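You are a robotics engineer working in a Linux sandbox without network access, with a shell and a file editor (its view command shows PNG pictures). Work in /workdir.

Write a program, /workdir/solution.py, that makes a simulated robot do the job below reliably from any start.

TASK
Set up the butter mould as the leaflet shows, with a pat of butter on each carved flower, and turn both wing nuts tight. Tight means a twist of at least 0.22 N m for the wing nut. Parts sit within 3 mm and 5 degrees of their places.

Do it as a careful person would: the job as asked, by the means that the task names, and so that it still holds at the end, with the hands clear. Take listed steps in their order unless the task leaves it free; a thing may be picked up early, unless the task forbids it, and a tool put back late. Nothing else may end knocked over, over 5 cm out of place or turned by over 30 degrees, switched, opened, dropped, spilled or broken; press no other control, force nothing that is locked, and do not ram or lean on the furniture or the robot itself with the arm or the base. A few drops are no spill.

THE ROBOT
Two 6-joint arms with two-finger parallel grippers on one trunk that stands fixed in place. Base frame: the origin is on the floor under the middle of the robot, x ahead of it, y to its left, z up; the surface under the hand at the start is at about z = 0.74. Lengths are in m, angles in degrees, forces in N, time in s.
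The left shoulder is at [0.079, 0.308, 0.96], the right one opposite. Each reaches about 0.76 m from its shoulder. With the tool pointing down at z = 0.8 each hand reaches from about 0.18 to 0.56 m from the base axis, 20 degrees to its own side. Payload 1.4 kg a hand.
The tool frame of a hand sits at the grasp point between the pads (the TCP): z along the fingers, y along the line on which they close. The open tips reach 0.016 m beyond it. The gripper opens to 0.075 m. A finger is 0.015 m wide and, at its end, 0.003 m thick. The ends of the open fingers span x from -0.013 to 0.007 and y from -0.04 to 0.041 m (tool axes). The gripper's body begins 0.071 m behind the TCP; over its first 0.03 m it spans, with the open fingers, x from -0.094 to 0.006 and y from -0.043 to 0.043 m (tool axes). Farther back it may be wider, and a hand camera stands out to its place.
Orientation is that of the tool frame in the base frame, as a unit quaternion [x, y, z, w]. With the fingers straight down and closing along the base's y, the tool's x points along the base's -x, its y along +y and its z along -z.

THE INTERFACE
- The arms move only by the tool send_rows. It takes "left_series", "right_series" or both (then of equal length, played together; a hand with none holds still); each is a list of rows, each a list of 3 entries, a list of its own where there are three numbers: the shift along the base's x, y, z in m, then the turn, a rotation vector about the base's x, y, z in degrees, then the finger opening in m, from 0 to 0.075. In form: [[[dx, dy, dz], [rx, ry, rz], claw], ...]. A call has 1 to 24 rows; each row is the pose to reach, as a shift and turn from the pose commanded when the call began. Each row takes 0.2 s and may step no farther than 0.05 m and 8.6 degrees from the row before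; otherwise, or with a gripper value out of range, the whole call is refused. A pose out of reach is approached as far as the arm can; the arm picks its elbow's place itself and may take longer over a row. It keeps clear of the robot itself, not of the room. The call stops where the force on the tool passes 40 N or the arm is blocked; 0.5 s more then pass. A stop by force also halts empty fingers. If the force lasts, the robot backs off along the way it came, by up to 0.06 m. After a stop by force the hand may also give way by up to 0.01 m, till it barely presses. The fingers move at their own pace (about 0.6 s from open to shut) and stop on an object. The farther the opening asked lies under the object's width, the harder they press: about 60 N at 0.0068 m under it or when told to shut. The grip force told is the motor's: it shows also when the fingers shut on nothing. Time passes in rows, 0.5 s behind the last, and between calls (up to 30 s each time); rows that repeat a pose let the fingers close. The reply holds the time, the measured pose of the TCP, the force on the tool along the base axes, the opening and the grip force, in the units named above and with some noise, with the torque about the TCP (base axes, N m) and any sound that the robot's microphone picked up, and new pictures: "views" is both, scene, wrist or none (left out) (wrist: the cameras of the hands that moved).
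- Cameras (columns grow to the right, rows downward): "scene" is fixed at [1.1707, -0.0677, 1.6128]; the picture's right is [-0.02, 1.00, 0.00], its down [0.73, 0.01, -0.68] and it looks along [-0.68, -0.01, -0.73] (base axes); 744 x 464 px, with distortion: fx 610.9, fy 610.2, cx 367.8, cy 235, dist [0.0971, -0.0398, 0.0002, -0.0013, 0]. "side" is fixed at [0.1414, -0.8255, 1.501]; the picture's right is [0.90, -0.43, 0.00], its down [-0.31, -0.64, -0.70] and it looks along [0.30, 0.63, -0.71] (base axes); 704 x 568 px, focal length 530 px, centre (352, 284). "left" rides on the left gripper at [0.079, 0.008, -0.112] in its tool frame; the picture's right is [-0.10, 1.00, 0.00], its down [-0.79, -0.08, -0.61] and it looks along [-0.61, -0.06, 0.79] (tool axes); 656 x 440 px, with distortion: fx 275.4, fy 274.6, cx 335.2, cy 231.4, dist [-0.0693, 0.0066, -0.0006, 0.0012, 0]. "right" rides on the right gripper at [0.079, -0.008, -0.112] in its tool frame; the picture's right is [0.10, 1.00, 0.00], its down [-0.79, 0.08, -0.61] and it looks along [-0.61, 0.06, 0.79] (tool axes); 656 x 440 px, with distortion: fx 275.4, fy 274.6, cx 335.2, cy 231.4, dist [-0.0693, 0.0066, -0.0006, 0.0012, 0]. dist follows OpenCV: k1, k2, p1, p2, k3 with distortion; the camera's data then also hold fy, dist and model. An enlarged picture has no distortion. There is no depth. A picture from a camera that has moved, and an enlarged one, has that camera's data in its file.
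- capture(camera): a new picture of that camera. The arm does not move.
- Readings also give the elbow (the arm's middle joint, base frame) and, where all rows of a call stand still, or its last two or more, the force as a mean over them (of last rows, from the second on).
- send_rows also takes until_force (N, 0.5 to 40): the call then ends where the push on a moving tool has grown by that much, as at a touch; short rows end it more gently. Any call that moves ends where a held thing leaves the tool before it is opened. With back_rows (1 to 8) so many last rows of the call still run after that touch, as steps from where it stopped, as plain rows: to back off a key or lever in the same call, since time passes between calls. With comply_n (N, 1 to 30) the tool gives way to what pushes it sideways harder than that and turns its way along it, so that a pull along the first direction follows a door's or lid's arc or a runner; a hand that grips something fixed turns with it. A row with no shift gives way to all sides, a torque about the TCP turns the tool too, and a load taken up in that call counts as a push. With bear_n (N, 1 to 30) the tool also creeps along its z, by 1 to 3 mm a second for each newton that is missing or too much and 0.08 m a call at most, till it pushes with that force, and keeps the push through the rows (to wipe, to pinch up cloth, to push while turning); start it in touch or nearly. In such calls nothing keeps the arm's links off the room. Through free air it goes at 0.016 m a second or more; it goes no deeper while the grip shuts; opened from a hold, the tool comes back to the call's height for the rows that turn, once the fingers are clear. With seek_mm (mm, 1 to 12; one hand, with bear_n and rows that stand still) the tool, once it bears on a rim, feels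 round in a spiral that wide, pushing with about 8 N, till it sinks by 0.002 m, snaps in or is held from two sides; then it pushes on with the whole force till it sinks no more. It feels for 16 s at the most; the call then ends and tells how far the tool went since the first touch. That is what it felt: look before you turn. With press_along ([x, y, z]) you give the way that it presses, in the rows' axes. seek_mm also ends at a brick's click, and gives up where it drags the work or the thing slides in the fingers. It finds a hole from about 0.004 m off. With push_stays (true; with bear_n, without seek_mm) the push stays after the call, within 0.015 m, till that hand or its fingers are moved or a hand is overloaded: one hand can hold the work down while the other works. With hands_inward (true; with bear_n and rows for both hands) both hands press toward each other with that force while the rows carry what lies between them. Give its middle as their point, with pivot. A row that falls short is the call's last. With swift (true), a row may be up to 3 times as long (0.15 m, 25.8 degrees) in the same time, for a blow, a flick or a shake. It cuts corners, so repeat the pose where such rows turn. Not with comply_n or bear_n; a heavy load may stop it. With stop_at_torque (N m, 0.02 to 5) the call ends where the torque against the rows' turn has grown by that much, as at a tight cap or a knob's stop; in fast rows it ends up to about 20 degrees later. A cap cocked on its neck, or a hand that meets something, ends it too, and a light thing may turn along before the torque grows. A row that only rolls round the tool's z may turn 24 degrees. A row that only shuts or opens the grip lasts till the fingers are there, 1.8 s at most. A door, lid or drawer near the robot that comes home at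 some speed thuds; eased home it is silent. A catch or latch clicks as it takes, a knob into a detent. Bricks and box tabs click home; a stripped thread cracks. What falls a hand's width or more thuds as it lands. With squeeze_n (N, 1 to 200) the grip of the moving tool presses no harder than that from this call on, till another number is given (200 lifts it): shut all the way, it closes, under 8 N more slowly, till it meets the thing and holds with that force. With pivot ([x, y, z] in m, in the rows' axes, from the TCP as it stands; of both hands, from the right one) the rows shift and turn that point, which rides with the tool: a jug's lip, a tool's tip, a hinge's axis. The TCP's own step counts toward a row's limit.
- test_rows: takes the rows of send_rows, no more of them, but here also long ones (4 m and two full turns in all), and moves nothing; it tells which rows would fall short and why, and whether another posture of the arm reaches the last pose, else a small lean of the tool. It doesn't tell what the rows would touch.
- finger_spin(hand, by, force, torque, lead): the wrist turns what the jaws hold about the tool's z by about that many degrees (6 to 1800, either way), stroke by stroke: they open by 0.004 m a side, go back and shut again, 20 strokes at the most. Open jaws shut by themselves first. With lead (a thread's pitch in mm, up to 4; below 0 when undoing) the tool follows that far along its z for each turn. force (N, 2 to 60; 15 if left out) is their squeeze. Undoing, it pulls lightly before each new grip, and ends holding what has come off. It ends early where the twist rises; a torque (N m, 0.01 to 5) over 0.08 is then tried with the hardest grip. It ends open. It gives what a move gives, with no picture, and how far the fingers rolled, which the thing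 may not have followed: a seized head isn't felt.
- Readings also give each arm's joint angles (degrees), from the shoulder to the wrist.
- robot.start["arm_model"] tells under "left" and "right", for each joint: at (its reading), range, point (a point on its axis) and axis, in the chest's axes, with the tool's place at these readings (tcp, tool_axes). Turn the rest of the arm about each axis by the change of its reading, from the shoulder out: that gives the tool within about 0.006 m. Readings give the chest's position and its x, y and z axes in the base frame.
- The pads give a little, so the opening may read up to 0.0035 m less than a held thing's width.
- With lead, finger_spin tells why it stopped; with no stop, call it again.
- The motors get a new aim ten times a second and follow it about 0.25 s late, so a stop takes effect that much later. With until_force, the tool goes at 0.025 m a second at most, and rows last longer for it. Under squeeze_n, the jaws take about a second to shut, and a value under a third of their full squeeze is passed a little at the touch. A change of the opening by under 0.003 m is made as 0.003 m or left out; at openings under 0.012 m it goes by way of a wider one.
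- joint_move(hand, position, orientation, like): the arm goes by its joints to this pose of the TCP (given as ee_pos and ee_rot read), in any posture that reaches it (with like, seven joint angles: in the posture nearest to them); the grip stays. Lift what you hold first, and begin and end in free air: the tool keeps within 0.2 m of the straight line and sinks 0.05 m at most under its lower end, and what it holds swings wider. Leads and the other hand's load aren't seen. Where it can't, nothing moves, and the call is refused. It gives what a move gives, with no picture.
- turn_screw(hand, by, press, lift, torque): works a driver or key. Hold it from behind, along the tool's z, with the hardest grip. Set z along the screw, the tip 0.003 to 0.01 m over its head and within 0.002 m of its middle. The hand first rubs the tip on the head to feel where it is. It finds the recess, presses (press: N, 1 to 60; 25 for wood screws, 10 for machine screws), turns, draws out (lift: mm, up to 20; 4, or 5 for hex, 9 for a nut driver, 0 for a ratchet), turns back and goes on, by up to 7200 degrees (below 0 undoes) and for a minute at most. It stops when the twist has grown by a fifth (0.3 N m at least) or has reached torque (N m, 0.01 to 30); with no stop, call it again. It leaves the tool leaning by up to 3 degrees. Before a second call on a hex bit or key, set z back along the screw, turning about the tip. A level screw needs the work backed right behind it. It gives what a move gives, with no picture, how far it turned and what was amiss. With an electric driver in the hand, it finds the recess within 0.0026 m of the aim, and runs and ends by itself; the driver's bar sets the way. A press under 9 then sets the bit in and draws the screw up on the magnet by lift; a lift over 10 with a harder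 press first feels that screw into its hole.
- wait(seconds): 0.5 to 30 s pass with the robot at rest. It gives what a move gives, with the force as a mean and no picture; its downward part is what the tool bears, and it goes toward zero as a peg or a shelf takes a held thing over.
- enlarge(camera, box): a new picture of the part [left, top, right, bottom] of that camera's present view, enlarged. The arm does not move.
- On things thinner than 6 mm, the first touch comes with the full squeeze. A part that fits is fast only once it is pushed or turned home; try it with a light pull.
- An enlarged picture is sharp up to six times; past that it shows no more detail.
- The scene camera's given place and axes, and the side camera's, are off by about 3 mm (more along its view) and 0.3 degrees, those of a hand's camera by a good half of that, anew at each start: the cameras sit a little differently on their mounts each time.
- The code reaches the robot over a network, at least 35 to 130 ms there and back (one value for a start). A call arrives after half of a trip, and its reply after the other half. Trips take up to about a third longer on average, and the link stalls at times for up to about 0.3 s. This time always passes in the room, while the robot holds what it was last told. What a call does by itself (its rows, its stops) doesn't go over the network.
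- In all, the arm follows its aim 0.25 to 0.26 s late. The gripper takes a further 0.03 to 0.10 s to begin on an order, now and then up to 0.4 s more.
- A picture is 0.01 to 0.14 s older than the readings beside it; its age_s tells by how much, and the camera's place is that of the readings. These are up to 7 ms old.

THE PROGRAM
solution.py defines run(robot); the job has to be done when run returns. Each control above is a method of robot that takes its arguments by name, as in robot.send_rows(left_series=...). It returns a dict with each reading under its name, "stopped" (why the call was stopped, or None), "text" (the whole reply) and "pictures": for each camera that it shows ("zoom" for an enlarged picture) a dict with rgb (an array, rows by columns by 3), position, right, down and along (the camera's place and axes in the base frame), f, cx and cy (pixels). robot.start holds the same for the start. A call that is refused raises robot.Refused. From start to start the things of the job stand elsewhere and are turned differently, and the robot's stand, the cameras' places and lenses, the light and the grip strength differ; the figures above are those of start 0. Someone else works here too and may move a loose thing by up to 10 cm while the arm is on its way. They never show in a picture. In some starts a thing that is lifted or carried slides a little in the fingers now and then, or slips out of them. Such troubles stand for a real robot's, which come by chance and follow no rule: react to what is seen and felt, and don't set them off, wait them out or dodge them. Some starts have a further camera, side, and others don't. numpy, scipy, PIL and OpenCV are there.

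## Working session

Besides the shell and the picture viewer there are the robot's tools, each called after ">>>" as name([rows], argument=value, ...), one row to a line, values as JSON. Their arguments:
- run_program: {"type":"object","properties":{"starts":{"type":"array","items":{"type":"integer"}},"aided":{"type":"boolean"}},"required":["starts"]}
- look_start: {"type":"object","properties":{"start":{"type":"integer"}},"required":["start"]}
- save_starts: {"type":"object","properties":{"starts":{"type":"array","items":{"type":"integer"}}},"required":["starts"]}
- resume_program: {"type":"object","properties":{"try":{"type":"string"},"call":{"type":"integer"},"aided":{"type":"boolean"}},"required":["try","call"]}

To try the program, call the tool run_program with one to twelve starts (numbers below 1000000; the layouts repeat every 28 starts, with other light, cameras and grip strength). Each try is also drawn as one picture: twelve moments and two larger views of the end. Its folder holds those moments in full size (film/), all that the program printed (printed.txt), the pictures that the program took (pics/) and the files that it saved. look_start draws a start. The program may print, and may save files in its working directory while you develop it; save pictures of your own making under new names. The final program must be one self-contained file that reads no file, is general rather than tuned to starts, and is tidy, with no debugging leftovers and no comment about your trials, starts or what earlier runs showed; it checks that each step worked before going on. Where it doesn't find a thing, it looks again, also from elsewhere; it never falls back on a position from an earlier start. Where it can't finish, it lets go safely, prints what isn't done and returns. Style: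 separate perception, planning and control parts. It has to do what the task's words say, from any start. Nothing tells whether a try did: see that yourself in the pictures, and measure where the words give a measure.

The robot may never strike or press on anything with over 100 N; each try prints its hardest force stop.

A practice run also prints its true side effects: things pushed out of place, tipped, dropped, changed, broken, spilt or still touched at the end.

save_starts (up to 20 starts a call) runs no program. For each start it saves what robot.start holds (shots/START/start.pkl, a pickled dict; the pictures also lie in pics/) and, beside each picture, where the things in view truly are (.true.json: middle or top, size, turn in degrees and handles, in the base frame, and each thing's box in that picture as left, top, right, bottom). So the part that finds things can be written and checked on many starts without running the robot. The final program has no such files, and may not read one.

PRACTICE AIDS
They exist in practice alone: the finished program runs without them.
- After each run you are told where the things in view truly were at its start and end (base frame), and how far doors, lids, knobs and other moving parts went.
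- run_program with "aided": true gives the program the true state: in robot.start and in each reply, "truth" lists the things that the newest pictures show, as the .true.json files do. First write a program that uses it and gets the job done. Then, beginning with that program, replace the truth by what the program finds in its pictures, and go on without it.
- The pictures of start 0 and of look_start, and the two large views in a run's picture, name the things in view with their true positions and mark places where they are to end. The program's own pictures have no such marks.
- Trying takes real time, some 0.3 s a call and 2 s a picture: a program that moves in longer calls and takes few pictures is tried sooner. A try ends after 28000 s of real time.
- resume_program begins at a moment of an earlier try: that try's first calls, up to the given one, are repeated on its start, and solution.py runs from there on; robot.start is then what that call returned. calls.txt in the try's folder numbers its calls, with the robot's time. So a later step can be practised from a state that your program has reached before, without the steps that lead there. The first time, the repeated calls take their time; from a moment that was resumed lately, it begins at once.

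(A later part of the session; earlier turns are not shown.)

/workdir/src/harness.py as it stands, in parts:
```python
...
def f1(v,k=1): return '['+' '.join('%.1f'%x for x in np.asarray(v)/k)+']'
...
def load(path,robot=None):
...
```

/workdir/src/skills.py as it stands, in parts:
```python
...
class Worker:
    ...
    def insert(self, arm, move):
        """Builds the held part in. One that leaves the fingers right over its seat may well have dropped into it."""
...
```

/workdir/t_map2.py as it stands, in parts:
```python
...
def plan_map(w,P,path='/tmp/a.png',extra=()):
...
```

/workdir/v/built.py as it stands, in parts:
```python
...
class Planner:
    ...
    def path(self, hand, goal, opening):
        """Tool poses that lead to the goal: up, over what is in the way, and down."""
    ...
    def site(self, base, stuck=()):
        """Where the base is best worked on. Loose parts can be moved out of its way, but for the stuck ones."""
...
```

```bash
cd /workdir; sed -n '420,700p' src/skills.py; cat src/harness.py
```

```text
    def sweep_in(self, arm, thing, local):
        """Drags a long side's lower corner across the groove till it drops in, then lowers the other end."""
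        out, end = np.sign(local[1, 3] * local[1, 1]), np.sign(apply(inv(thing.grip), PAD)[0])
        corner = np.array([end * 98, out * 5, 0]) * MM

        def play(step, *keys):
            """Each key: the corner's shift toward its end, outward and up (mm), and how far the other end is raised."""
            path = [arm.hand.tool]
            for x, y, z, pitch in keys:
                at = pose(rot_y(end * pitch * DEG), corner + np.array([end * x, out * y, z]) * MM) @ shift(*-corner)
                path += arm.straight(self.base.pose @ local @ at @ inv(thing.grip), step * MM, path[-1])
            arm.go(path[1:], free=z > 20, look=True)
            self.world.jolt(thing)
            self.watch(arm, thing, self.base)
            self.note("down", thing, self.base.pose @ local, 0, z * MM, arm.hand.force, np.zeros(3))
            return apply(inv(self.base.pose @ local) @ thing.pose, corner)[2]

        for attempt in range(4):
            play(8, (-6, 3.5 + attempt, 23, 2))
            low = play(1.5, (-6, 3.5 + attempt, 9, 2), (-6, 1, 0, 2), (-6, -7, 0, 2), (-6, 5, 0, 2), (-6, 0, 0, 2))
            for reach in (8, 9, 10):
                if 2.5 * MM < low < 12 * MM:
                    low = play(2, (-6, -reach, 0, 2), (-6, reach, 0, 2), (-6, -reach, 0, 2), (-6, 0, 0, 2))
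            for _ in range(2 * (low < 3.5 * MM)):
                play(3, (-4, 0, 1, 2), (7, 0, 1, 2), (7, 0, 0, 0), (6, 0, -2, -1), (0, 0, -3, 0))
                if self.misfit(thing, self.base.pose @ local)[1] < 3 * MM:
                    return
        raise Trouble("the long side does not go in")

    def check_grip(self, move):
        """A part that has swung round between the pads is to be put down and taken anew."""
        if abs(pose_gap(inv(move.tool), move.thing.grip)[1][1]) > 15 * DEG:
            move.tries += 1
            raise Trouble("the %s has turned in the fingers" % move.thing.kind)

    def fingertips_at(self, arm, point):
        """The tool's pose, turned as it is, with the ends of the nearly shut fingers down in a cell at this point."""
        cloud = apply(arm.hand.tool, CLOUD.at(POKING))
        ends = cloud[cloud[:, 2] < cloud[:, 2].min() + 8 * MM]
        return moved(arm.hand.tool, point - [*(ends.min(0) + ends.max(0))[:2] / 2, ends[:, 2].min()])

    def brush(self, arm, low, drag):
        """Brings the fingertips down to this pose, draws them along, and lifts them."""
        high, end = raised(low, 0.045), moved(low, drag)
        arm.go(arm.straight(high) + [high] * 3, POKING)
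        arm.go(arm.straight(low, 0.004) + arm.straight(end, 0.0012, low) + arm.straight(raised(end, 0.006), 0.002, end)
               + arm.straight(high, 0.015, raised(end, 0.006)), free=False, look=True)

    def tap_down(self, arm, thing, place):
        """Pushes a dropped pat level with the fingertips, unless a fixed camera shows that it is."""
        state = self.world.state()
        self.glance(thing)
        self.note("tap", thing.seen, self.misfit(thing, place))
        if thing.seen[0] < 0.62 or thing.seen[1] < 10 or self.misfit(thing, place)[1] > 4 * MM:
            self.world.restore(state)
            self.brush(arm, self.fingertips_at(arm, apply(place, UP * (thing.shape.size[2] + 4 * MM))), np.zeros(3))

    def centre_pat(self, arm, thing, local):
        """Draws a pat that has bounced into a corner of its cell back to the middle, with the fingertips resting on it."""
        for attempt in range(5):
            self.world.put(thing, self.base.pose @ local, spread((2, 2, 0.2), (0.3, 0.3, 1.5)), self.base)
            thing.shape = make_cell_butter()
            arm.look()
            self.glance(thing)
            back = ((self.base.pose @ local)[:3, 3] - thing.pose[:3, 3]) * [1, 1, 0]
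            self.note("placed", thing, self.base.pose @ local)
            if norm(back) < 1.9 * MM or attempt == 4:
                return
            low = self.fingertips_at(arm, apply(thing.pose, UP * (thing.shape.size[2] - (4 + attempt / 3) * MM)))
            self.brush(arm, low, back + unit(back) * (3 + 2 * attempt) * MM)

    def lower_in(self, arm, move):
        """Brings the held part over its seat and down into it."""
        thing, (seat, local) = move.thing, move.goal
        self.travel(arm, self.base.pose @ raised(local, seat.entries[0] + 0.022) @ inv(thing.grip))
        self.world.jolt(thing)
        self.watch(arm, thing, self.base)
        self.check_grip(move)
        self.hover(arm, thing, local, seat.entries[0] + 0.009, 4 * MM)
        self.glance(thing)
        self.check_grip(move)
        if thing.kind == "long side":
            self.sweep_in(arm, thing, local)
        else:
            self.hover(arm, thing, local, seat.entries[0] + 0.004, (1.1 if seat.drop else 1.5) * MM)
            for entry in seat.entries:
                offset = self.peck(arm, thing, local, entry, max(entry - 7 * MM, -3 * MM))
            end = pose(rot_z(offset[2] / 2), (*offset[:2] / 2, seat.drop or -3 * MM))
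            arm.go(arm.straight(self.base.pose @ local @ end @ inv(thing.grip), 0.005), free=False, look=True)
            self.world.jolt(thing)
            self.watch(arm, thing, self.base)
            if seat.drop:
                self.glance(thing)
            self.note("down", thing, self.base.pose @ local, 0, 0, arm.hand.force, offset)
        if self.misfit(thing, self.base.pose @ local)[1] > max(seat.drop + 0.009, 0.012):
            raise Trouble("the %s does not go down" % thing.kind)

    def insert(self, arm, move):
        """Builds the held part in. One that leaves the fingers right over its seat may well have dropped into it."""
        thing, (seat, local) = move.thing, move.goal
        thing.guesses.append(self.base.pose @ local)
        try:
            self.lower_in(arm, move)
        except Trouble:
            sideways, high = self.misfit(thing, self.base.pose @ local)
            if not arm.hand.has_lost_load() or sideways > 6 * MM or high > seat.entries[0] + 6 * MM:
                raise
        self.let_go(arm, move, move.width + (0.02 if seat.drop else 0.007))
        place, tilts = self.base.pose @ local, np.minimum(1.5, 2 * MM / thing.shape.size[[1, 0, 0]] / DEG)
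        self.world.put(thing, place, spread((1, 1, 1.5), tilts, place[:3, :3]), self.base)
        arm.go(arm.straight(raised(arm.hand.tool, 0.05), 0.01), look=True)
        if seat.drop:
            self.tap_down(arm, thing, place)
        self.watch(arm, thing, self.base)
        self.note("placed", thing, self.base.pose @ local)
        if not self.settle_in(thing, seat):
            self.glance(thing)
            if not self.settle_in(thing, seat):
                raise Trouble("the %s does not sit right" % thing.kind)
        if seat.drop:
            self.centre_pat(arm, thing, local)

    def settle_in(self, thing, seat):
        """Takes the part as built in if it sits in the seat. Returns whether it does."""
        sideways, high = min(self.misfit(thing, self.base.pose @ local) for local in seat.poses())
        if sideways < 3.5 * MM and high < (8 if seat.drop else 3.5) * MM:
            thing.base, seat.thing, seat.done = self.base, thing, True
        return seat.done

    def on_stud(self, seat, yaw, height):
        return pose(rot_z(yaw), apply(self.base.pose, [*seat.pose[:2, 3], height]))

    def stroke_ends(self, hand, seat, grasp):
        """The nut's turn with the wrist wound back, and at the end of a stroke, which leaves room for tightening."""
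        ends = []
        for roll in (-102 * DEG, 78 * DEG):
            yaw = math.atan2(*(self.on_stud(seat, 0, 0)[:3, 3] - hand.kin.foot)[1::-1]) - roll
            yaw -= math.atan2(-grasp[0, 1], grasp[1, 1])
            for _ in range(4):
                yaw += wrap(hand.joints_for(self.on_stud(seat, yaw, NUT_DOWN) @ grasp)[5] - roll)
            ends.append(yaw)
        return ends

    def turn(self, arm, seat, grasp, start, end, height, **options):
        yaws = np.linspace(start, end, int(abs(end - start) / (7.9 * DEG)) + 2)[1:]
        return arm.go([self.on_stud(seat, yaw, height) @ grasp for yaw in yaws], **options)

    def start_nut(self, arm, move):
        """Sets the nut on its stud and gives it a first turn, till a light pull no longer lifts it."""
        thing, seat, hand = move.thing, move.goal[0], arm.hand
        rest = seat.pose[2, 3]
        for _ in range(4):
            first, last = self.stroke_ends(hand, seat, inv(thing.grip))
            local = inv(self.base.pose) @ self.on_stud(seat, first, rest)
            self.travel(arm, self.base.pose @ raised(local, 0.022) @ inv(thing.grip))
            self.watch(arm, thing, self.base)
            self.hover(arm, thing, local, 0.009, 2 * MM)
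            self.world.loosen(thing, spread((1.3, 0, 1.3), (0, 1, 0)))
            self.glance(thing)
            self.hover(arm, thing, local, 0.005, 0.8 * MM)
            arm.go(arm.straight(self.base.pose @ raised(local, -0.004) @ inv(thing.grip), 0.002), free=False)
            self.turn(arm, seat, inv(thing.grip), first, last, rest - 0.004, free=False, stop_at_torque=0.15)
            low = hand.tool
            arm.go(arm.straight(raised(low, 0.009), 0.003), free=False)
            self.note("pull", (hand.tool[2, 3] - low[2, 3]) / MM, hand.force)
            if hand.tool[2, 3] - low[2, 3] < 0.004:
                arm.go([low], free=False)
                there = self.on_stud(seat, yaw_of(thing.pose), rest)
                self.world.put(thing, there, spread((0.3, 0.3, 1), (0.5, 0.5, 8)), self.base)
                thing.base, seat.thing, seat.hand = self.base, thing, hand
                arm.grip(OPEN, 2)
                return
            self.distrust(thing)
            self.watch(arm, thing, self.base)
            self.glance(thing)
        raise Trouble("the wing nut does not take the thread")

    def find_wings(self, arm, thing):
        """Looks at a nut on its stud, whichever way its wings point."""
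        def agreement(where):
            others = [t for t in self.world.known if t is not thing]
            share, count = support(arm.view, Body(thing.shape, where), others, arm.hand.bodies())
            return (share - 0.5) * count

        self.watch(arm, self.base)
        best = max((moved(thing.pose, turn=UP * a * DEG) for a in range(-90, 90, 6)), key=agreement)
        if agreement(best) > agreement(thing.pose) + 2:
            self.world.put(thing, best, spread((0.3, 0.3, 0.8), (0.3, 0.3, 4)), self.base)
            self.world.observe(arm.view, arm.hand, [thing], rough=False)

    def screw_down(self, seat):
        """Turns a nut down its stud, half a turn at a time, and then tight."""
        thing, hand, arm = seat.thing, seat.hand, self.call_on(seat.hand)
        first, last = self.stroke_ends(hand, seat, BOSS_GRASP)

        def height():
            return float(np.clip((inv(self.base.pose) @ thing.pose)[2, 3], NUT_DOWN, seat.pose[2, 3]))

        def wound_back():
            return first + 11 * DEG - (first + 11 * DEG - yaw_of(thing.pose)) % math.pi

        def turned():
            return (first + last) / 2 + wrap(yaw_of(hand.tool @ inv(BOSS_GRASP)) - (first + last) / 2)

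        if norm(apply(hand.tool, PAD) - thing.centre) > 0.008:
            self.travel(arm, self.on_stud(seat, wound_back(), height() + 0.03) @ BOSS_GRASP, OPEN)
            self.find_wings(arm, thing)
            arm.go(arm.straight(self.on_stud(seat, wound_back(), height()) @ BOSS_GRASP, 0.008))
        stops = 0
        for _ in range(22):
            for _ in range(3):
                self.turn(arm, seat, BOSS_GRASP, turned(), wound_back(), height(), look=True)
                self.find_wings(arm, thing)
                if abs(wrap(wound_back() - turned(), math.pi)) < 12 * DEG:
                    break
            arm.grip(0, squeeze_n=30)
            start, stopped = turned(), False
            if abs(hand.width - 17 * MM) < 4 * MM:
                stopped = self.turn(arm, seat, BOSS_GRASP, start, last, height() - 1.5 * MM, free=False, stop_at_torque=0.13)
            stops = (stops + 1) * stopped
            self.note("stroke", thing, seat, height() / MM, hand.width / MM, stopped, hand.torque[2])
            seat.done = stopped and height() < NUT_DOWN + (1 + min(stops, 2) * 1.5) * MM and self.tighten(arm, seat, turned())
            arm.grip(OPEN)
            gone = turned() - start
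            there = self.on_stud(seat, yaw_of(thing.pose) + gone, max(height() + PITCH * gone / (2 * math.pi), NUT_DOWN))
            self.world.put(thing, there, spread((0.3, 0.3, 0.6), (0.3, 0.3, 12)), self.base)
            if seat.done:
                arm.go(arm.straight(raised(hand.tool, 0.04), 0.01))
                return
        raise Trouble("the wing nut does not come tight")

    def tighten(self, arm, seat, yaw):
        """Turns on in small steps till the wrist shows the twist, with a margin for its friction."""
        arm.grip(0, 2, squeeze_n=200)
        for step in range(1, 12):
            arm.go([self.on_stud(seat, yaw - step * 3 * DEG, NUT_DOWN) @ BOSS_GRASP] * 2, free=False)
            self.note("twist", arm.hand.torque[2])
            if arm.hand.torque[2] > TIGHT or arm.hand.joints[5] > 110 * DEG:
                break
        tight = arm.hand.torque[2] > TIGHT
        arm.go([arm.hand.tool], free=False)
        return tight

    def move_base(self, site):
        """Takes the base by both studs to its site."""
        def plan():
            way = self.planner.carry_base(base, site)
            if not way:
                raise Trouble("the base cannot be taken by both studs")
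            return way

        base = self.base
        self.park()
        for _ in range(2):
            go_together({self.arms[hand]: self.way(self.arms[hand], raised(start, 0.075), 0.045)
                         for hand, (start, _) in plan()[0].items()}, 0.045, views="wrist")
            for arm in self.arms.values():
                self.watch(arm, base)
            tools, site, lift = plan()
            if all(norm(pose_gap(hand.tool, ends[0])[1]) < 0.3 for hand, ends in tools.items()):
                break
        arms = {self.arms[hand]: ends for hand, ends in tools.items()}
        go_together({arm: arm.straight(raised(start, 0.06)) + arm.straight(start, start=raised(start, 0.06))
                     for arm, (start, _) in arms.items()})
        for arm, (start, _) in arms.items():
            self.steer(arm, start, 1.5 * MM)
            arm.grip(0, squeeze_n=30)
            self.note("width", arm.hand.width / MM, 16)
            if abs(arm.hand.width - 15.5 * MM) > 3 * MM:
                raise Trouble("the grip on a stud failed")
        first = base.pose
        studs = {arm: apply(inv(first), apply(ends[0], PAD)) for arm, ends in arms.items()}
        count = int(max(norm(pose_gap(*ends)[0]) for ends in arms.values()) / 0.012) + 2

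        def tool(arm, part, height):
            m = between(*arms[arm], part)
            return moved(m, apply(between(first, site, part), studs[arm]) - apply(m, PAD) + UP * height)

        rises = np.linspace(0, lift, int(lift / 0.01) + 2)[1:]
        way = [(0, h) for h in rises] + [(p, lift) for p in np.linspace(0, 1, count)[1:]] + [(1, lift - h) for h in rises]
        go_together({arm: [tool(arm, *at) for at in way] for arm in arms})
import os
os.environ.setdefault("OPENBLAS_NUM_THREADS","1")
import pickle, time, os, json, sys
from job import *
import world as W
np.set_printoptions(precision=1,suppress=True,linewidth=170)
SH={{'base':'mould base','slate':'butter slate'}.get(k,k):v for k,v in SHAPES.items()}
Shape.snug=False
_tr=Hand.take_reading
def _take(s,r): _tr(s,r); s.force=np.array(r[s.name+'_force'])
Hand.take_reading=_take
def truth_pose(t):
    n=t['name']; c=np.array(t['centre'],float); R=rot_z(t['yaw']*DEG)
    if n=='wing nut' and t['tilt']>45:
        R=R@rot_x(math.pi/2); return pose(R,c-R[:,2]*.0115)
    c[2]=t['foot_top_z'][0]; return pose(R,c)
class Link:
    def __init__(s,robot,n=0): s.robot=robot; s.n=n; s.start=robot.start; s.clock=0; s.Refused=robot.Refused; s.truth={}
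    def __getattr__(s,k):
        if k.startswith('__') or k=='robot': raise AttributeError(k)
        f=getattr(s.robot,k)
        def call(**kw):
            s.n+=1; r=f(**kw); s.clock=r.get('clock') or s.clock
            if r.get('truth'): s.truth=r['truth']
            if REC: os.makedirs('rec',exist_ok=True); pickle.dump((k,kw,r),open('rec/%03d.pkl'%s.n,'wb'))
            if r['stopped']: print('  [%d] STOP'%s.n,r['stopped'])
            for line in r['text'].split('\n'):
                if not line.startswith(('stops so far','clock','left_','right_','chest','taken','left joints','right joints','truth')) and k!='enlarge': print('  [%d] >'%s.n,line[:300])
            return r
        return call
    def __getstate__(s): return {k:v for k,v in s.__dict__.items() if k not in('robot','Refused','start')}
def draw(view,bodies,hands=(),scale=2,crop=None,scene=None,spacing=3):
    im=cv2.resize(view.rgb,None,fx=scale,fy=scale,interpolation=cv2.INTER_CUBIC)
    for b in bodies:
        e=visible_edges(view,b,scene or bodies,hands,spacing)
        for p,r in zip(e['pixel'],e['rim']):
            cv2.circle(im,tuple(np.round(((p+.5)*scale-.5)*16).astype(int).tolist()),9,(255,0,255) if r else (0,255,0),-1,cv2.LINE_AA,4)
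    if crop: im=im[int(crop[1]*scale):int(crop[3]*scale),int(crop[0]*scale):int(crop[2]*scale)]
    return im
def zoom_box(view,pts,pad=8):
    px=view.project(pts)[0]; lo=np.maximum(px.min(0)-pad,0); hi=np.minimum(px.max(0)+pad,[view.width,view.height])
    return [int(lo[0]),int(lo[1]),int(hi[0]),int(hi[1])] if (hi-lo).min()>8 else None
def add_truth(w,things,cov=spread((1,1,.2),(.2,.2,1))):
    for t in things:
        if t['name'] in SH and t['name']!='leaflet': w.add(Thing(SH[t['name']],truth_pose(t)),cov)
    if not w.of_kind('board stand'):
        c=sorted(w.of_kind('cross board'),key=lambda t:t.pose[1,3])[-1]
        w.add(Thing(SH['board stand'],c.pose@pose(rot_z(-math.pi/2),[0,0,-.008])),cov)
    if not w.of_kind('slate'):
        a,b=w.of_kind('butter pat'); w.add(Thing(SH['butter slate'],pose(a.pose[:3,:3]@rot_z(math.pi/2),(a.pose[:3,3]+b.pose[:3,3])/2-UP*.008)),spread((3,3,.2),(.2,.2,2)))
    fl=Floor(); u=np.zeros(Floor.SIZE,np.uint8)
    lo=min(apply(t.pose,t.shape.corners)[:,0].min() for t in w.things); hi=max(apply(t.pose,t.shape.corners)[:,1].max() for t in w.things)
    Floor.paint(u,[(x,y) for x in(lo-.02,.7) for y in(-.55,hi)],1); fl.usable=u>0
    return fl

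def f1(v,k=1): return '['+' '.join('%.1f'%x for x in np.asarray(v)/k)+']'
def lean_of(T): return math.degrees(math.asin(np.clip(-T[2,0],-1,1)))
class DevWorker(Worker):
    def note(s,what,*a):
        n='[%d %.0fs]'%(s.link.n,s.link.clock)
        if what=='look':
            arm,things=a; bad=[t for t in s.world.things if t.seen[1]>10 and t.seen[0]<.6]
            if bad or VERB or any(t.seen[0]<.8 for t in things): print(n,'look',arm.name[0],' '.join('%s %.2f/%d'%(t.kind[:5],*t.seen) for t in things),'| bad:',[t.kind[:5] for t in s.world.things if t.seen[1]>10 and t.seen[0]<.6])
            im=draw(arm.view,[t for t in s.world.things if t.seen[1]],[b for h in s.world.hands.values() for b in h.bodies()],scene=s.world.things)
            os.makedirs('ov',exist_ok=True); cv2.imwrite('ov/%03d.jpg'%s.link.n,im[...,::-1],[1,85])
        elif what=='glance':
            view,things,cam=a
            if VERB or cam!='scene' or any(t.seen[0]<.8 for t in things): print(n,'glance',cam,' '.join('%s %.2f/%d'%(t.kind[:5],*t.seen) for t in things),'| bad:',[t.kind[:5] for t in s.world.things if t.seen[1]>10 and t.seen[0]<.6])
            im=draw(view,[t for t in s.world.things if t.seen[1]],s.world.covers(None),scene=s.world.things,spacing=5)
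            os.makedirs('ov',exist_ok=True); cv2.imwrite('ov/%03d.jpg'%s.link.n,im[...,::-1],[1,85])
        elif what=='spot':
            view,t,x=a; print(n,'spot',t.kind,'was',f1(t.pose[:3,3],MM),x and ('q %.2f share %.2f'%(x.quality,x.share),f1(x.pose[:3,3],MM),round(yaw_of(x.pose)/DEG),round(math.acos(x.pose[2,2])/DEG)),[(u['centre'],u['yaw'],u['tilt']) for u in s.link.truth if u['name'] in SH and SH[u['name']].name==t.kind])
            os.makedirs('ov',exist_ok=True); cv2.imwrite('ov/%03d.jpg'%s.link.n,draw(view,[Body(x.looks.shape,x.pose)] if x else [])[...,::-1],[1,85])
        elif what=='grasp': d,r=pose_gap(a[1],a[0].hand.tool); print(n,'grasp miss',f1(d,MM),f1(r,DEG))
        elif what in('align','down','placed'):
            m=inv(a[1])@a[0].pose; print(n,what,f1(m[:3,3],MM),f1(log_rot(m[:3,:3]),DEG),*(('entry %.0f cmd %.0f F'%(a[2]/MM,a[3]/MM),f1(a[4]),'off',f1(a[5]/[MM,MM,DEG]),s.brief(a[0])) if what=='down' else ()))
            if what=='placed': s.show_truth(a[0])
        elif what=='move': m=a[0]; print(n,'=== move',m.thing.kind,m.hand.name,'cost %.1f lean %.0f w %.0f'%(m.cost,lean_of(m.place@m.tool),m.width/MM),f1(m.thing.pose[:3,3],MM),'->',f1(m.place[:3,3],MM),bool(m.goal),'rough'*int(m.rough))
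        elif what=='stroke':
            t=min((t for t in s.link.truth if t['name']=='wing nut'),key=lambda t:norm(t['centre']-a[0].centre),default=None)
            print(n,'stroke h%.1f w%.1f'%(a[2],a[3]),a[4],a[5],'yaw %.0f %.2f'%(yaw_of(a[0].pose)/DEG,a[0].seen[0]),t and (t['yaw'],round(t['foot_top_z'][0]/MM-740)))
        elif what=='base': print(n,'base',f1(a[0][:3,3],MM),'%.1f'%(yaw_of(a[0])/DEG),'site',f1(a[1][:3,3],MM),'%.1f'%(yaw_of(a[1])/DEG),a[2])
        else: print(n,what,*[round(x,2) if isinstance(x,float) else x for x in a])
    def brief(s,thing):
        tr=[t for t in s.link.truth if t['name'] in SH and SH[t['name']].name==thing.kind]
        if not tr: return ''
        t=min(tr,key=lambda t:norm(np.array(t['centre'])-thing.centre)); return 'T z%.0f t%s'%(t['foot_top_z'][0]/MM-740,t['tilt'])
    def show_truth(s,thing):
        tr=[t for t in s.link.truth if t['name'] in SH and SH[t['name']].name==thing.kind]
        if tr:
            t=min(tr,key=lambda t:norm(np.array(t['centre'])-thing.centre)); print('    truth',t['centre'],t['yaw'],t['tilt'],t['foot_top_z'],'est',f1(thing.centre,MM),'%.1f'%(yaw_of(thing.pose)/DEG))
def save(job):
    for a in job.worker.arms.values(): a.view=None
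    if job.worker.base: job.worker.finder.pictures=[]; job.worker.finder.sightings=[]; job.worker.finder.found={}
    os.makedirs('ck',exist_ok=True); pickle.dump(job,open('ck/%03d.pkl'%job.worker.link.n,'wb')); print('CK',job.worker.link.n,'%.0fs real %.0fs cpu'%(time.time()-T0,time.process_time()))
def load(path,robot=None):
    job=pickle.load(open(path,'rb')); l=job.worker.link
    if robot: l.robot=robot; l.start=robot.start; l.Refused=robot.Refused
    for t in job.world.things:
        t.shape=SHAPES[t.kind]
        for k,v in dict(tried_grasps=[],shoves=0,handled=False).items(): t.__dict__.setdefault(k,v)
    for h in job.world.hands.values(): h.__dict__.setdefault('squeeze',4); h.__dict__.setdefault('links',[make_box('link',38,42,l/MM+70,0).done() for l in (0.1,h.kin.upper,h.kin.fore,h.kin.neck)])
    for a in job.worker.arms.values(): a.__dict__.setdefault('gentle',False)
    job.planner.floor.__dict__.setdefault('to_edge',np.zeros(Floor.SIZE))
    job.__dict__.setdefault('nuts',[]); job.__dict__.setdefault('stuck',set())
    if job.move: job.move.__dict__.setdefault('droop',0); job.move.__dict__.setdefault('rakes',None)
    return job
T0=time.time()
VERB=False
REC=True

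class DevJob(Job):
    def advance(s):
        try: return super().advance()
        except Trouble as e: print('[%d] TROUBLE'%s.worker.link.n,e); raise
        except Stuck: raise
        except Exception: import traceback; print('CRASH',traceback.format_exc()); raise
        finally: save(s)
def drive(job):
    """Runs the job with the log in log.txt, and prints a short summary."""
    import contextlib, traceback
    with open('log.txt','w',buffering=1) as f, contextlib.redirect_stdout(f):
        try: job.work()
        except Stuck as e: print('STUCK',e)
        except Exception: print('CRASH',traceback.format_exc())
        job.finish()
    L=open('log.txt').read().split('\n')
    print('calls',job.worker.link.n,'troubles',sum('TROUBLE' in l for l in L),[l for l in L if l.startswith(('STUCK','CRASH'))],L[-2][:150])
def dev_run(robot):
    link=Link(robot); w=World(robot.start); pickle.dump(robot.start,open('start.pkl','wb'))
    drive(DevJob(DevWorker(link,w,Planner(w))))
def resume(robot,path,steps=None):
    """Goes on from a checkpoint; the robot may have moved since."""
    job=load(path,robot); job.world.take_reading(robot.start) if 'left_ee_pos' in robot.start else None
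    for a in job.worker.arms.values():
        if norm(pose_gap(a.aim,a.hand.reading)[0])>.012: a.aim=a.hand.reading.copy(); a.adrift=True
    if any(h.has_lost_load() for h in job.world.hands.values()): job.recover()
    if steps: import job as J; J.MOST_STEPS=steps; job.finish=lambda:None; job.__class__=ShortJob
    drive(job)
class ShortJob(DevJob):
    def __getstate__(s): return {k:v for k,v in s.__dict__.items() if k!='finish'}
```

```bash
cd /workdir; cut -c1-200 runs/080_start22/log.txt | grep -v '^CK' | grep -E '===|TROUBLE|base|spot|STUCK|width' | head -80; ls runs/080_start22/ck | tr '\n' ' '; echo; ls runs/080_start23/ck | tr '\n' ' '
```

```text
[12 69s] === move press bar left cost 35.7 lean 50 w 28 [430.4 -160.8 739.9] -> [500.0 480.0 740.0] False 
[19] TROUBLE the hand does not get to the press bar
[21 121s] === move press bar left cost 37.3 lean 50 w 28 [430.2 -161.3 740.0] -> [500.0 480.0 740.0] False 
[28 146s] width 26.9 28.0
[34 162s] === move wing nut left cost 7.8 lean 48 w 46 [548.1 -7.7 748.8] -> [300.0 -140.0 749.0] False 
[39 176s] width 45.1 46.0
[44 186s] === move press bar left cost 17.3 lean 10 w 28 [503.0 479.6 738.5] -> [520.0 460.0 740.0] False 
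[49 200s] width 27.1 28.0
[54 210s] === move wing nut right cost 3.7 lean 54 w 46 [304.6 -138.8 749.2] -> [300.0 -140.0 743.9] False 
[60 228s] width 44.2 46.0
[65 241s] === move carved plate right cost 31.2 lean 55 w 46 [717.5 -18.6 739.8] -> [300.0 360.0 740.0] False rough
[72 268s] width 45.1 46.0
[78 285s] === move carved plate left cost 4.0 lean 10 w 46 [310.6 364.7 740.7] -> [300.0 360.0 740.0] False 
[84 302s] width 45.1 46.0
[89 312s] === move wing nut left cost 20.8 lean -24 w 46 [275.3 98.6 749.0] -> [280.0 100.0 743.9] False 
[94 327s] width 44.2 46.0
[107 360s] width 15.6 16
[111 365s] width 15.6 16
[114 376s] base [489.4 -58.2 740.0] 77.8 site [500.0 -60.0 740.0] 80.0 0.051098183
[117 382s] look r base 0.77/334 | bad: ['leafl']
[117 382s] === move press bar left cost 11.7 lean 0 w 28 [521.8 458.5 739.0] -> [360.0 220.0 740.0] False 
[123 397s] width 27.1 28.0
[128 410s] === move pressing block left cost 13.8 lean 58 w 20 [641.6 672.6 739.9] -> [520.0 520.0 740.0] False 
[136 426s] width 20.7 20.4
[142 437s] === move carved plate left cost 2.3 lean 39 w 66 [302.2 360.2 740.5] -> [478.4 -94.7 764.4] True 
[149 455s] width 64.9 66.0
[152 464s] look l carve 0.96/119 base 0.96/702 | bad: ['leafl', 'butte']
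[153 466s] look l carve 0.98/119 base 0.97/652 | bad: ['leafl', 'butte']
[155 468s] look l carve 0.98/118 base 0.98/642 | bad: ['leafl', 'butte']
[156 470s] look l carve 0.95/71 base 0.98/618 | bad: ['leafl', 'butte']
[157 472s] look l carve 0.96/73 base 0.98/620 | bad: ['leafl', 'butte']
[159 476s] === move carved plate left cost 3.1 lean 46 w 66 [519.8 639.9 739.6] -> [496.1 -20.1 765.0] True 
[165 491s] width 64.9 66.0
[168 500s] look l carve 0.98/106 base 0.97/627 | bad: ['leafl', 'butte', 'butte', 'slate']
[169 502s] look l carve 0.86/107 base 0.97/515 | bad: ['butte', 'butte', 'slate']
[171 504s] look l carve 0.87/106 base 0.99/504 | bad: ['leafl', 'butte', 'butte', 'slate']
[172 506s] look l carve 0.87/106 base 0.99/515 | bad: ['butte', 'butte', 'slate']
[173 508s] look l carve 0.78/62 base 0.98/482 | bad: ['leafl', 'butte', 'butte', 'slate']
[174 510s] look l carve 0.77/63 base 0.98/483 | bad: ['butte', 'butte', 'slate']
[176 514s] look l carve 0.89/76 base 0.90/581 | bad: ['leafl', 'butte']
[176 514s] === move long side left cost 9.7 lean 10 w 10 [348.8 618.8 748.1] -> [300.0 300.0 740.0] False 
[184 530s] width 9.2 10.0
[189 541s] === move long side right cost 1.5 lean 40 w 10 [299.5 300.1 740.3] -> [515.2 -64.5 758.4] True 
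[198 559s] width 9.2 10.0
[201 568s] look r long  0.74/108 base 0.84/238 | bad: ['leafl']
[202 570s] look r long  0.72/109 base 0.79/300 | bad: ['leafl']
[203 570s] glance side long  0.97/275 base 0.92/525 | bad: ['leafl']
[204 572s] look r long  0.74/109 base 0.81/307 | bad: ['leafl']
[206 582s] look r long  0.70/96 base 0.90/385 | bad: ['leafl']
[207 586s] look r long  0.73/95 base 0.92/360 | bad: ['leafl']
[209 590s] look r long  0.94/86 base 0.94/292 | bad: ['leafl']
[209 590s] === move long side left cost 2.0 lean 50 w 10 [341.6 668.4 748.0] -> [458.3 -49.3 761.2] True 
[215 605s] width 9.2 10.0
[220 616s] glance side long  0.92/416 base 0.99/623 | bad: []
[226 635s] === move cross board left cost 1.3 lean 38 w 10 [356.3 569.5 748.1] -> [487.3 -56.0 766.4] True 
[233 649s] width 9.0 10.0
[246 677s] === move cross board left cost 10.0 lean 30 w 10 [371.2 470.5 747.7] -> [280.0 -220.0 740.0] False 
[251 688s] width 9.2 10.0
[257 703s] === move cross board right cost 0.3 lean 17 w 10 [282.2 -218.8 739.2] -> [471.2 -132.0 766.2] True 
[265 720s] width 9.0 10.0
[282 752s] === move cross board left cost 0.4 lean 27 w 10 [364.1 520.0 747.9] -> [507.1 19.5 766.4] True 
[287 764s] width 9.2 10.0
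[302 797s] === move butter pat right cost 0.2 lean 20 w 44 [378.5 -21.7 746.7] -> [482.1 -94.8 800.1] True 
[310 815s] width 42.3 44.0
[312 821s] look r butte 0.89/99 base 0.94/173 | bad: ['press']
[313 823s] look r butte 0.93/98 base 0.96/174 | bad: ['press']
[314 823s] glance scene butte 0.68/107 base 0.95/281 | bad: []
[315 826s] look r butte 0.94/99 base 0.93/167 | bad: ['press']
[316 828s] look r butte 0.95/99 base 0.93/171 | bad: ['press']
[317 829s] look r butte 0.96/99 base 0.93/168 | bad: ['press']
[318 833s] look r butte 0.94/99 base 0.96/172 | bad: ['press']
[320 836s] look r butte 0.93/65 base 0.93/177 | bad: ['press']
[322 839s] look r butte 0.93/59 base 0.94/189 | bad: ['press']
[326 844s] look r butte 0.98/44 base 0.89/164 | bad: ['press']
[328 844s] === move butter pat right cost 0.6 lean 30 w 44 [387.1 63.9 746.7] -> [499.3 -18.6 800.1] True 
[332 858s] width 43.0 44.0
[334 864s] look r butte 0.92/108 base 0.87/89 | bad: ['leafl']
[335 866s] look r butte 0.92/108 base 0.82/95 | bad: ['leafl']
[336 866s] glance side butte 0.79/92 base 0.93/388 | bad: ['slate']
[337 869s] look r butte 0.90/109 base 0.79/111 | bad: ['leafl']
012.pkl 019.pkl 034.pkl 044.pkl 054.pkl 065.pkl 078.pkl 089.pkl 100.pkl 117.pkl 128.pkl 142.pkl 159.pkl 176.pkl 189.pkl 209.pkl 226.pkl 246.pkl 257.pkl 282.pkl 302.pkl 328.pkl 360.pkl 377.pkl 391.pkl 396.pkl 399.pkl 412.pkl 435.pkl 455.pkl 538.pkl 
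012.pkl 025.pkl 036.pkl 047.pkl 059.pkl 074.pkl 085.pkl 086.pkl 100.pkl 
```

```bash
cd /workdir; cat t_floor.py | head -30; cat t_plan2.py | head -40; cat src/finding.py | sed -n '/^class Floor/,$p' | head -150
```

```text
import sys,glob; sys.path.insert(0,'src')
from harness import *
ims=[]
for f in sorted(glob.glob('sv/*.pkl')):
    run=f[3:-4]; fd=pickle.load(open(f,'rb')); fl=fd.floor(); w=fd.world
    im=np.zeros((*Floor.SIZE,3),np.uint8); im[fl.usable]=(90,160,90); h=np.clip((fl.heights-TABLE)/0.15,0,1)
    im[h>0.01]=np.outer(100+155*h[h>0.01],[0,0,1])
    k=Floor.heights_of(w.things); im[k>TABLE+.001]=(200,120,40)
    seen={}
    for f in sorted(glob.glob(f'runs/{run}/rec/*.pkl'))[:14]:
        for t in pickle.load(open(f,'rb'))[2].get('truth') or []:
            if t['name'] not in SH: seen.setdefault((t['name'],round(t['centre'][0],1),round(t['centre'][1],1)),t['centre'])
    for c in seen.values(): i,j=Floor.cells(np.array(c)); cv2.circle(im,(int(j),int(i)),6,(0,255,255),1)
    cv2.putText(im,run,(5,170),0,.7,(255,255,255),2); ims.append(cv2.resize(im[150:500,:800],None,fx=.75,fy=.75,interpolation=cv2.INTER_AREA))
while len(ims)%3: ims.append(ims[0]*0)
cv2.imwrite('/tmp/a.png',np.vstack([np.hstack(ims[i:i+3]) for i in range(0,len(ims),3)]))
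import sys; sys.path.insert(0,'/workdir/src')
from harness import *
from lay import truth
class Fake:
    def __init__(s,w,P): s.world,s.planner,s.base=w,P,w.of_kind('base')[0]
    def note(s,*a): pass
    def call_on(s,h): pass
    def settle_in(s,*a): return False
    def pick(s,a,m): pass
    def nudge(s,t,h,tool,push): print("NUDGE",t.kind[:2],end=" "); t.pose=moved(t.pose,push)
    def deliver(s,m):
        t=m.thing
        if t.kind=="wing nut": print("\n  ",m.hand.name,round(m.cost,1),f1(t.pose[:3,3],MM),rest_of(t.kind,t.pose),"->",f1(m.place[:3,3],MM),round(m.spare()/MM),round(m.hand.kin.solve(m.place@m.tool)[1]/MM))
        if m.rakes:
            u,pull=m.rakes; u.shoves+=1; print('RAKE',u.kind[:2],m.hand.name[0],'c%.1f picklean %d along %d spare %.0f/%.0f pull'%(m.cost,lean_of(t.pose@m.tool),abs(m.tool[0,3])/MM,m.spare()/MM,m.hand.kin.solve(m.place@m.tool)[1]/MM),f1(pull[:2],MM),end=' '); u.pose=moved(u.pose,pull*.85); return
        if not m.goal: print('~%s%s%s%s(%d,%.1f)'%(t.kind[:2],m.hand.name[0],'_'*int(rest_of(t.kind,m.place)),'!'*int(m.rough),lean_of(stance(t)@m.tool),reach_cost(m.hand,stance(t)@m.tool)),end=' '); t.pose=at_rest(t.kind,m.place); t.handled=True; return
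        seat,local=m.goal; t.pose=s.base.pose@local; t.base=s.base; seat.thing=t; seat.done=True
        print('%s%s%d:%.1f'%(t.kind[:2],m.hand.name[0].upper(),lean_of(m.place@m.tool),m.cost),end=' ') if m.cost>.6 else print('.',end='')
    def move_base(s,site):
        t0=time.time(); cb=s.planner.carry_base(s.base,site); print('BASE',f1(site[:2,3],MM),round(yaw_of(site)/DEG),cb and (round(float(cb[2]),3),'gap %.0f'%(1000*min(s.planner.apart({h:between(*e,p) for h,e in cb[0].items()}) for p in(0,.25,.5,.75,1))),'%.0fs'%(time.time()-t0)),end=' '); s.base.pose=cb[1] if cb else site
for a in sys.argv[1:]:
    if a[0]=='w': w,fl=pickle.load(open(f'v/{a}.pkl','rb')); [setattr(t,'lost',False) for t in w.things]
    else: s=int(a); st=pickle.load(open(f'shots/{s}/start.pkl','rb')); w=World(st); fl=add_truth(w,truth(s))
    t0=time.time(); P=Planner(w); P.floor=fl
    job=Job(Fake(w,P)); print(a,end=' ')
    try:
        for k in range(40):
            if not job.advance(): break
        else: print('LOOP',end=' ')
    except Stuck as e: print('FAIL',e,end=' ')
    print('%.0fs'%(time.time()-t0),flush=True)
    from t_map2 import plan_map; plan_map(w,P,'/tmp/m%s.png'%a)
class Floor:
    """The table seen from above, in cells: where a part may be put down, how high unknown things stand, and how far
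    it is to the edge."""

    CELL, CORNER, SIZE = 2 * MM, np.array([-0.1, -0.9]), (550, 900)

    def __init__(self):
        self.usable, self.to_edge = np.zeros(self.SIZE, bool), np.zeros(self.SIZE)
        self.heights = self.heights_of([BEAM])

    @classmethod
    def cells(cls, pts):
        at = np.rint((np.asarray(pts)[..., :2] - cls.CORNER) / cls.CELL).astype(int)
        return np.clip(at[..., 0], 0, cls.SIZE[0] - 1), np.clip(at[..., 1], 0, cls.SIZE[1] - 1)

    @classmethod
    def heights_of(cls, bodies):
        heights = np.full(cls.SIZE, TABLE, np.float32)
        for pts in sorted((apply(b.pose, c) for b in bodies for _, c in b.shape.solids), key=lambda c: c[:, 2].max()):
            cls.paint(heights, pts, max(pts[:, 2].max(), TABLE))
        return heights

    def shun(self, point):
        i, j = self.cells(point)
        self.usable[max(i - 8, 0):i + 8, max(j - 8, 0):j + 8] = False

    @classmethod
    def paint(cls, image, pts, value):
        if len(pts):
            cv2.fillConvexPoly(image, cv2.convexHull(np.column_stack(cls.cells(pts)[::-1]).astype(np.int32)), float(value))


def disc(radius):
    return cv2.getStructuringElement(cv2.MORPH_ELLIPSE, (2 * round(radius) + 1,) * 2)


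def table_grid(low, high, cell):
    return np.mgrid[low[0]:high[0]:cell, low[1]:high[1]:cell].transpose(1, 2, 0)


class Picture:
    """A view read for its colours. `covers` are the parts of the robot that may be in it."""

    def __init__(self, view, covers):
        self.view, self.covers, self.tones = view, covers, {}
        logs = np.log(view.smooth + 8) @ np.float32([[1, -0.5, 1 / 3], [0, 1, 1 / 3], [-1, -0.5, 1 / 3]])
        samples = logs[1::3, 1::3]
        self.table = view.on_level(np.mgrid[1:view.height:3, 1:view.width:3][::-1].transpose(1, 2, 0), TABLE)
        self.covered = hidden(view.pose[:3, 3], self.table, covers, 2 * MM).reshape(samples.shape[:2])
        useful = (np.abs(self.table[:, :2] - [0.5, 0]) < [0.3, 0.6]).all(1) & ~self.covered.ravel()
        samples = samples.reshape(-1, 3)[useful if useful.sum() > 200 else slice(None)]
        rank = samples @ [1, 0, -0.2] + np.abs(samples[:, 1] - np.median(samples[:, 1]))
        self.features = logs - np.median(samples[rank <= np.percentile(rank, 25)], axis=0)
        self.features[..., 1] /= np.maximum(self.features[..., 0], 0.3)
        self.features[..., 0] += self.features[..., 2] / 4

    def likeness(self, names):
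        """For each pixel, from 0 to 1, how well it matches one of these tones."""
        for name in set(names) - set(self.tones):
            low, high = np.float32(TONES[name]).T
            beyond = np.maximum(low - self.features, self.features - high) / np.float32(TONE_SOFTNESS)
            self.tones[name] = np.clip(1 - beyond.max(2), 0, 1)
        return np.max([self.tones[name] for name in names], axis=0)

    def open_pixels(self, bodies):
        """1 where neither the robot nor one of these bodies stands before the table."""
        covered = hidden(self.view.pose[:3, 3], self.table, bodies, 2 * MM).reshape(self.covered.shape) | self.covered
        return cv2.resize(1 - covered.astype(np.float32), (self.view.width, self.view.height))

    def lay_out(self, image, grid, height):
        """The image's values over each cell of the grid at this height; 0 out of view."""
        pixel, depth, flat = self.view.project(np.dstack([grid, np.full(grid.shape[:2], TABLE + height)]))
        pixel[(depth < 0.02) | (np.abs(flat) > 1.7).any(-1)] = -9
        return cv2.remap(image, pixel.astype(np.float32), None, cv2.INTER_LINEAR)


class Sighting:
    """A pose of a thing, how well a picture agrees with it (0 to 1), and the share of its outline that is in view."""

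    def __init__(self, looks, where, quality, share):
        self.looks, self.pose, self.quality, self.share = looks, where, quality, share
        self.centre = apply(where, UP * looks.shape.size[2] / 2)
        self.weight = (quality - 0.35) * share


class Looks:
    """How a thing that rests in a certain way is recognised: by its tones at some heights (mm) and by its edges."""

    def __init__(self, shape, layers, turns, rest=np.eye(4), period=math.pi, cell=3):
        self.shape, self.cell, self.yaws = shape, cell * MM, np.arange(turns) * period / turns
        self.layers = [(height * MM, tones.split()) for height, tones in layers]
        self.tones = sorted({tone for _, tones in self.layers for tone in tones})
        self.rest = shift(*-apply(rest, UP * shape.size[2] / 2)[:2], 0) @ rest

    def place(self, xy, yaw):
        return pose(rot_z(yaw), (*xy, TABLE)) @ self.rest

    @functools.cache
    def stencils(self, yaw):
        """The thing's cross-sections at the layers' heights, and a ring round them, as weights about its middle."""
        where = self.place((0, 0), yaw)
        half = (np.ceil(np.abs(apply(where, self.shape.corners)[:, :2]).max(0) / self.cell) + 5) * self.cell
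        grid, cuts = table_grid(-half, half + self.cell / 2, self.cell), []
        for height, _ in self.layers:
            pts = apply(inv(where), np.dstack([grid, np.full(grid.shape[:2], TABLE + height)]))
            cuts.append(np.float32(np.any([(pts @ planes[:, :3].T + planes[:, 3] < self.cell / 4).all(2)
                                           for planes, _ in self.shape.solids], axis=0)))
        ring = cv2.dilate(np.max(cuts, axis=0), disc(4)) - cv2.dilate(np.max(cuts, axis=0), disc(1))
        return [cut / cut.sum() / len(cuts) for cut in cuts] + [-ring / ring.sum()]

    def places(self, picture, free, area=WORK_AREA, level=0.0):
        """The best few poses, this high over the table, at which the thing's tones fill its shape and stop round it."""
        grid = table_grid(*area, self.cell)
        laid = [picture.lay_out((picture.likeness(tones) - 0.5) * free, grid, level + height) for height, tones in self.layers]
        laid.append(np.min(laid, axis=0))
        scores = [sum(cv2.filter2D(layer, -1, stencil, borderType=0) for layer, stencil in zip(laid, self.stencils(yaw)))
                  for yaw in self.yaws]
        best, turn, found = np.max(scores, axis=0), np.argmax(scores, axis=0), []
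        while len(found) < 3 and best.max() > 0.42:
            at = np.unravel_index(np.argmax(best), best.shape)
            found.append(moved(self.place(grid[at], self.yaws[turn[at]]), UP * level))
            best[np.linalg.norm(grid - grid[at], axis=2) < 0.02 + self.shape.size[:2].min() / 3] = 0
        return found

    def find(self, picture, known):
        """Sightings on the bare table, best first."""
        found = [self.refine(picture, where, known) for where in self.places(picture, picture.open_pixels(known))]
        return sorted(found, key=lambda s: -s.weight)

    def settled(self, where, heights):
        """The pose in which the thing, lowered there, lies on what stands under it."""
        corners = apply(self.rest, self.shape.corners)
        low, high = corners.min(0)[:2] + 3 * MM, corners.max(0)[:2] - 3 * MM
        under = np.stack(np.meshgrid(*np.linspace(low, high, 15).T, 0), -1).reshape(-1, 3)
        under = apply(where @ inv(self.rest), under)
        middle = under.mean(0)
        planes = np.column_stack([(under - middle)[:, :2], np.ones(len(under))])
        a, b, z = linprog([0, 0, 1], -planes, -heights[Floor.cells(under)], bounds=[(-0.8, 0.8)] * 2 + [(0, None)]).x
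        return shift(0, 0, z - middle[2]) @ about(middle, exp_rot([math.atan(b), -math.atan(a), 0])) @ where

    def refine(self, picture, where, known, perched=False):
        """The sighting near this pose whose edges fit best."""
        view, body = picture.view, Body(self.shape, where)
        mover, size = Mover(body, apply(where, UP * self.shape.size[2] / 2)), norm(self.shape.size[:2]) / MM
        cov = spread((2.5 + size / 50, 2.5 + size / 50, 0.3), (0.2, 0.2, min(700 / size, 8))) + perched * spread(4, 8)
        if len(visible_edges(view, body, known, picture.covers, 3.0)["pixel"]) < 10:
            return Sighting(self, where, 0.0, 0.0)
        for tries in [1500, 1500] if perched else [400]:
            search([view], [body], mover, cov, known, picture.covers, tries)
        fit([view], [body], [mover], cov * 3, known, picture.covers, blurs=(1.6, 1.0), spacing=3.0)
```

```bash
cd /workdir; cat t_map2.py; cat > t_s1.py <<'E'
import sys; sys.path.insert(0,'/workdir/src')
from harness import *
from t_map2 import plan_map
for name,p in (('a','runs/080_start22/ck/012.pkl'),('b','runs/080_start23/ck/012.pkl'),('c','runs/080_start23/ck/100.pkl'),('d','runs/080_start22/ck/538.pkl')):
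    job=load(p); plan_map(job.world,job.planner,'/tmp/m%s.png'%name)
    print(name,[ (h.name,f1(h.kin.foot,MM)) for h in job.planner.hands], job.site is not None and f1(job.site[:3,3],MM))
E
python t_s1.py; python mont.py /tmp/m.png 2 900 /tmp/ma.png /tmp/mb.png /tmp/md.png /tmp/mc.png
```

```text
import sys; sys.path.insert(0,'/workdir/src')
from harness import *
def plan_map(w,P,path='/tmp/a.png',extra=()):
    im=np.full((800,1500,3),40,np.uint8)
    def px(p): p=np.atleast_2d(p); return np.column_stack([(0.75-p[:,1])*1000,(0.85-p[:,0])*1000]).astype(np.int32)
    u=cv2.resize(P.floor.usable.astype(np.uint8),None,fx=2,fy=2,interpolation=0)  # rows x from -0.1, cols y from -0.9
    u=u[150:950,150:1650][::-1,::-1]; im[u>0]=(70,70,70)
    for t in w.things:
        for _,c in t.shape.solids: cv2.fillConvexPoly(im,cv2.convexHull(px(apply(t.pose,c))),tuple(int(x) for x in (80+(apply(t.pose,c)[:,2].max()-TABLE)*1500,150,200)))
        cv2.putText(im,t.kind[:7],tuple(px(t.centre)[0].tolist()),0,.45,(255,255,255),1)
    for h in P.hands:
        cv2.circle(im,tuple(px(h.kin.foot)[0].tolist()),8,(0,255,0),-1)
    for pts in extra: cv2.polylines(im,[cv2.convexHull(px(pts))],True,(0,0,255))
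    cv2.imwrite(path,cv2.resize(im,None,fx=.7,fy=.7,interpolation=cv2.INTER_AREA))
a [('left', '[60.1 299.9 960.2]'), ('right', '[60.1 -300.1 960.2]')] False
b [('left', '[60.0 300.0 959.9]'), ('right', '[60.0 -300.0 959.9]')] False
c [('left', '[60.0 300.0 959.9]'), ('right', '[60.0 -300.0 959.9]')] [380.0 -45.0 740.0]
d [('left', '[60.1 299.9 960.2]'), ('right', '[60.1 -300.1 960.2]')] [500.0 -60.0 740.0]
```

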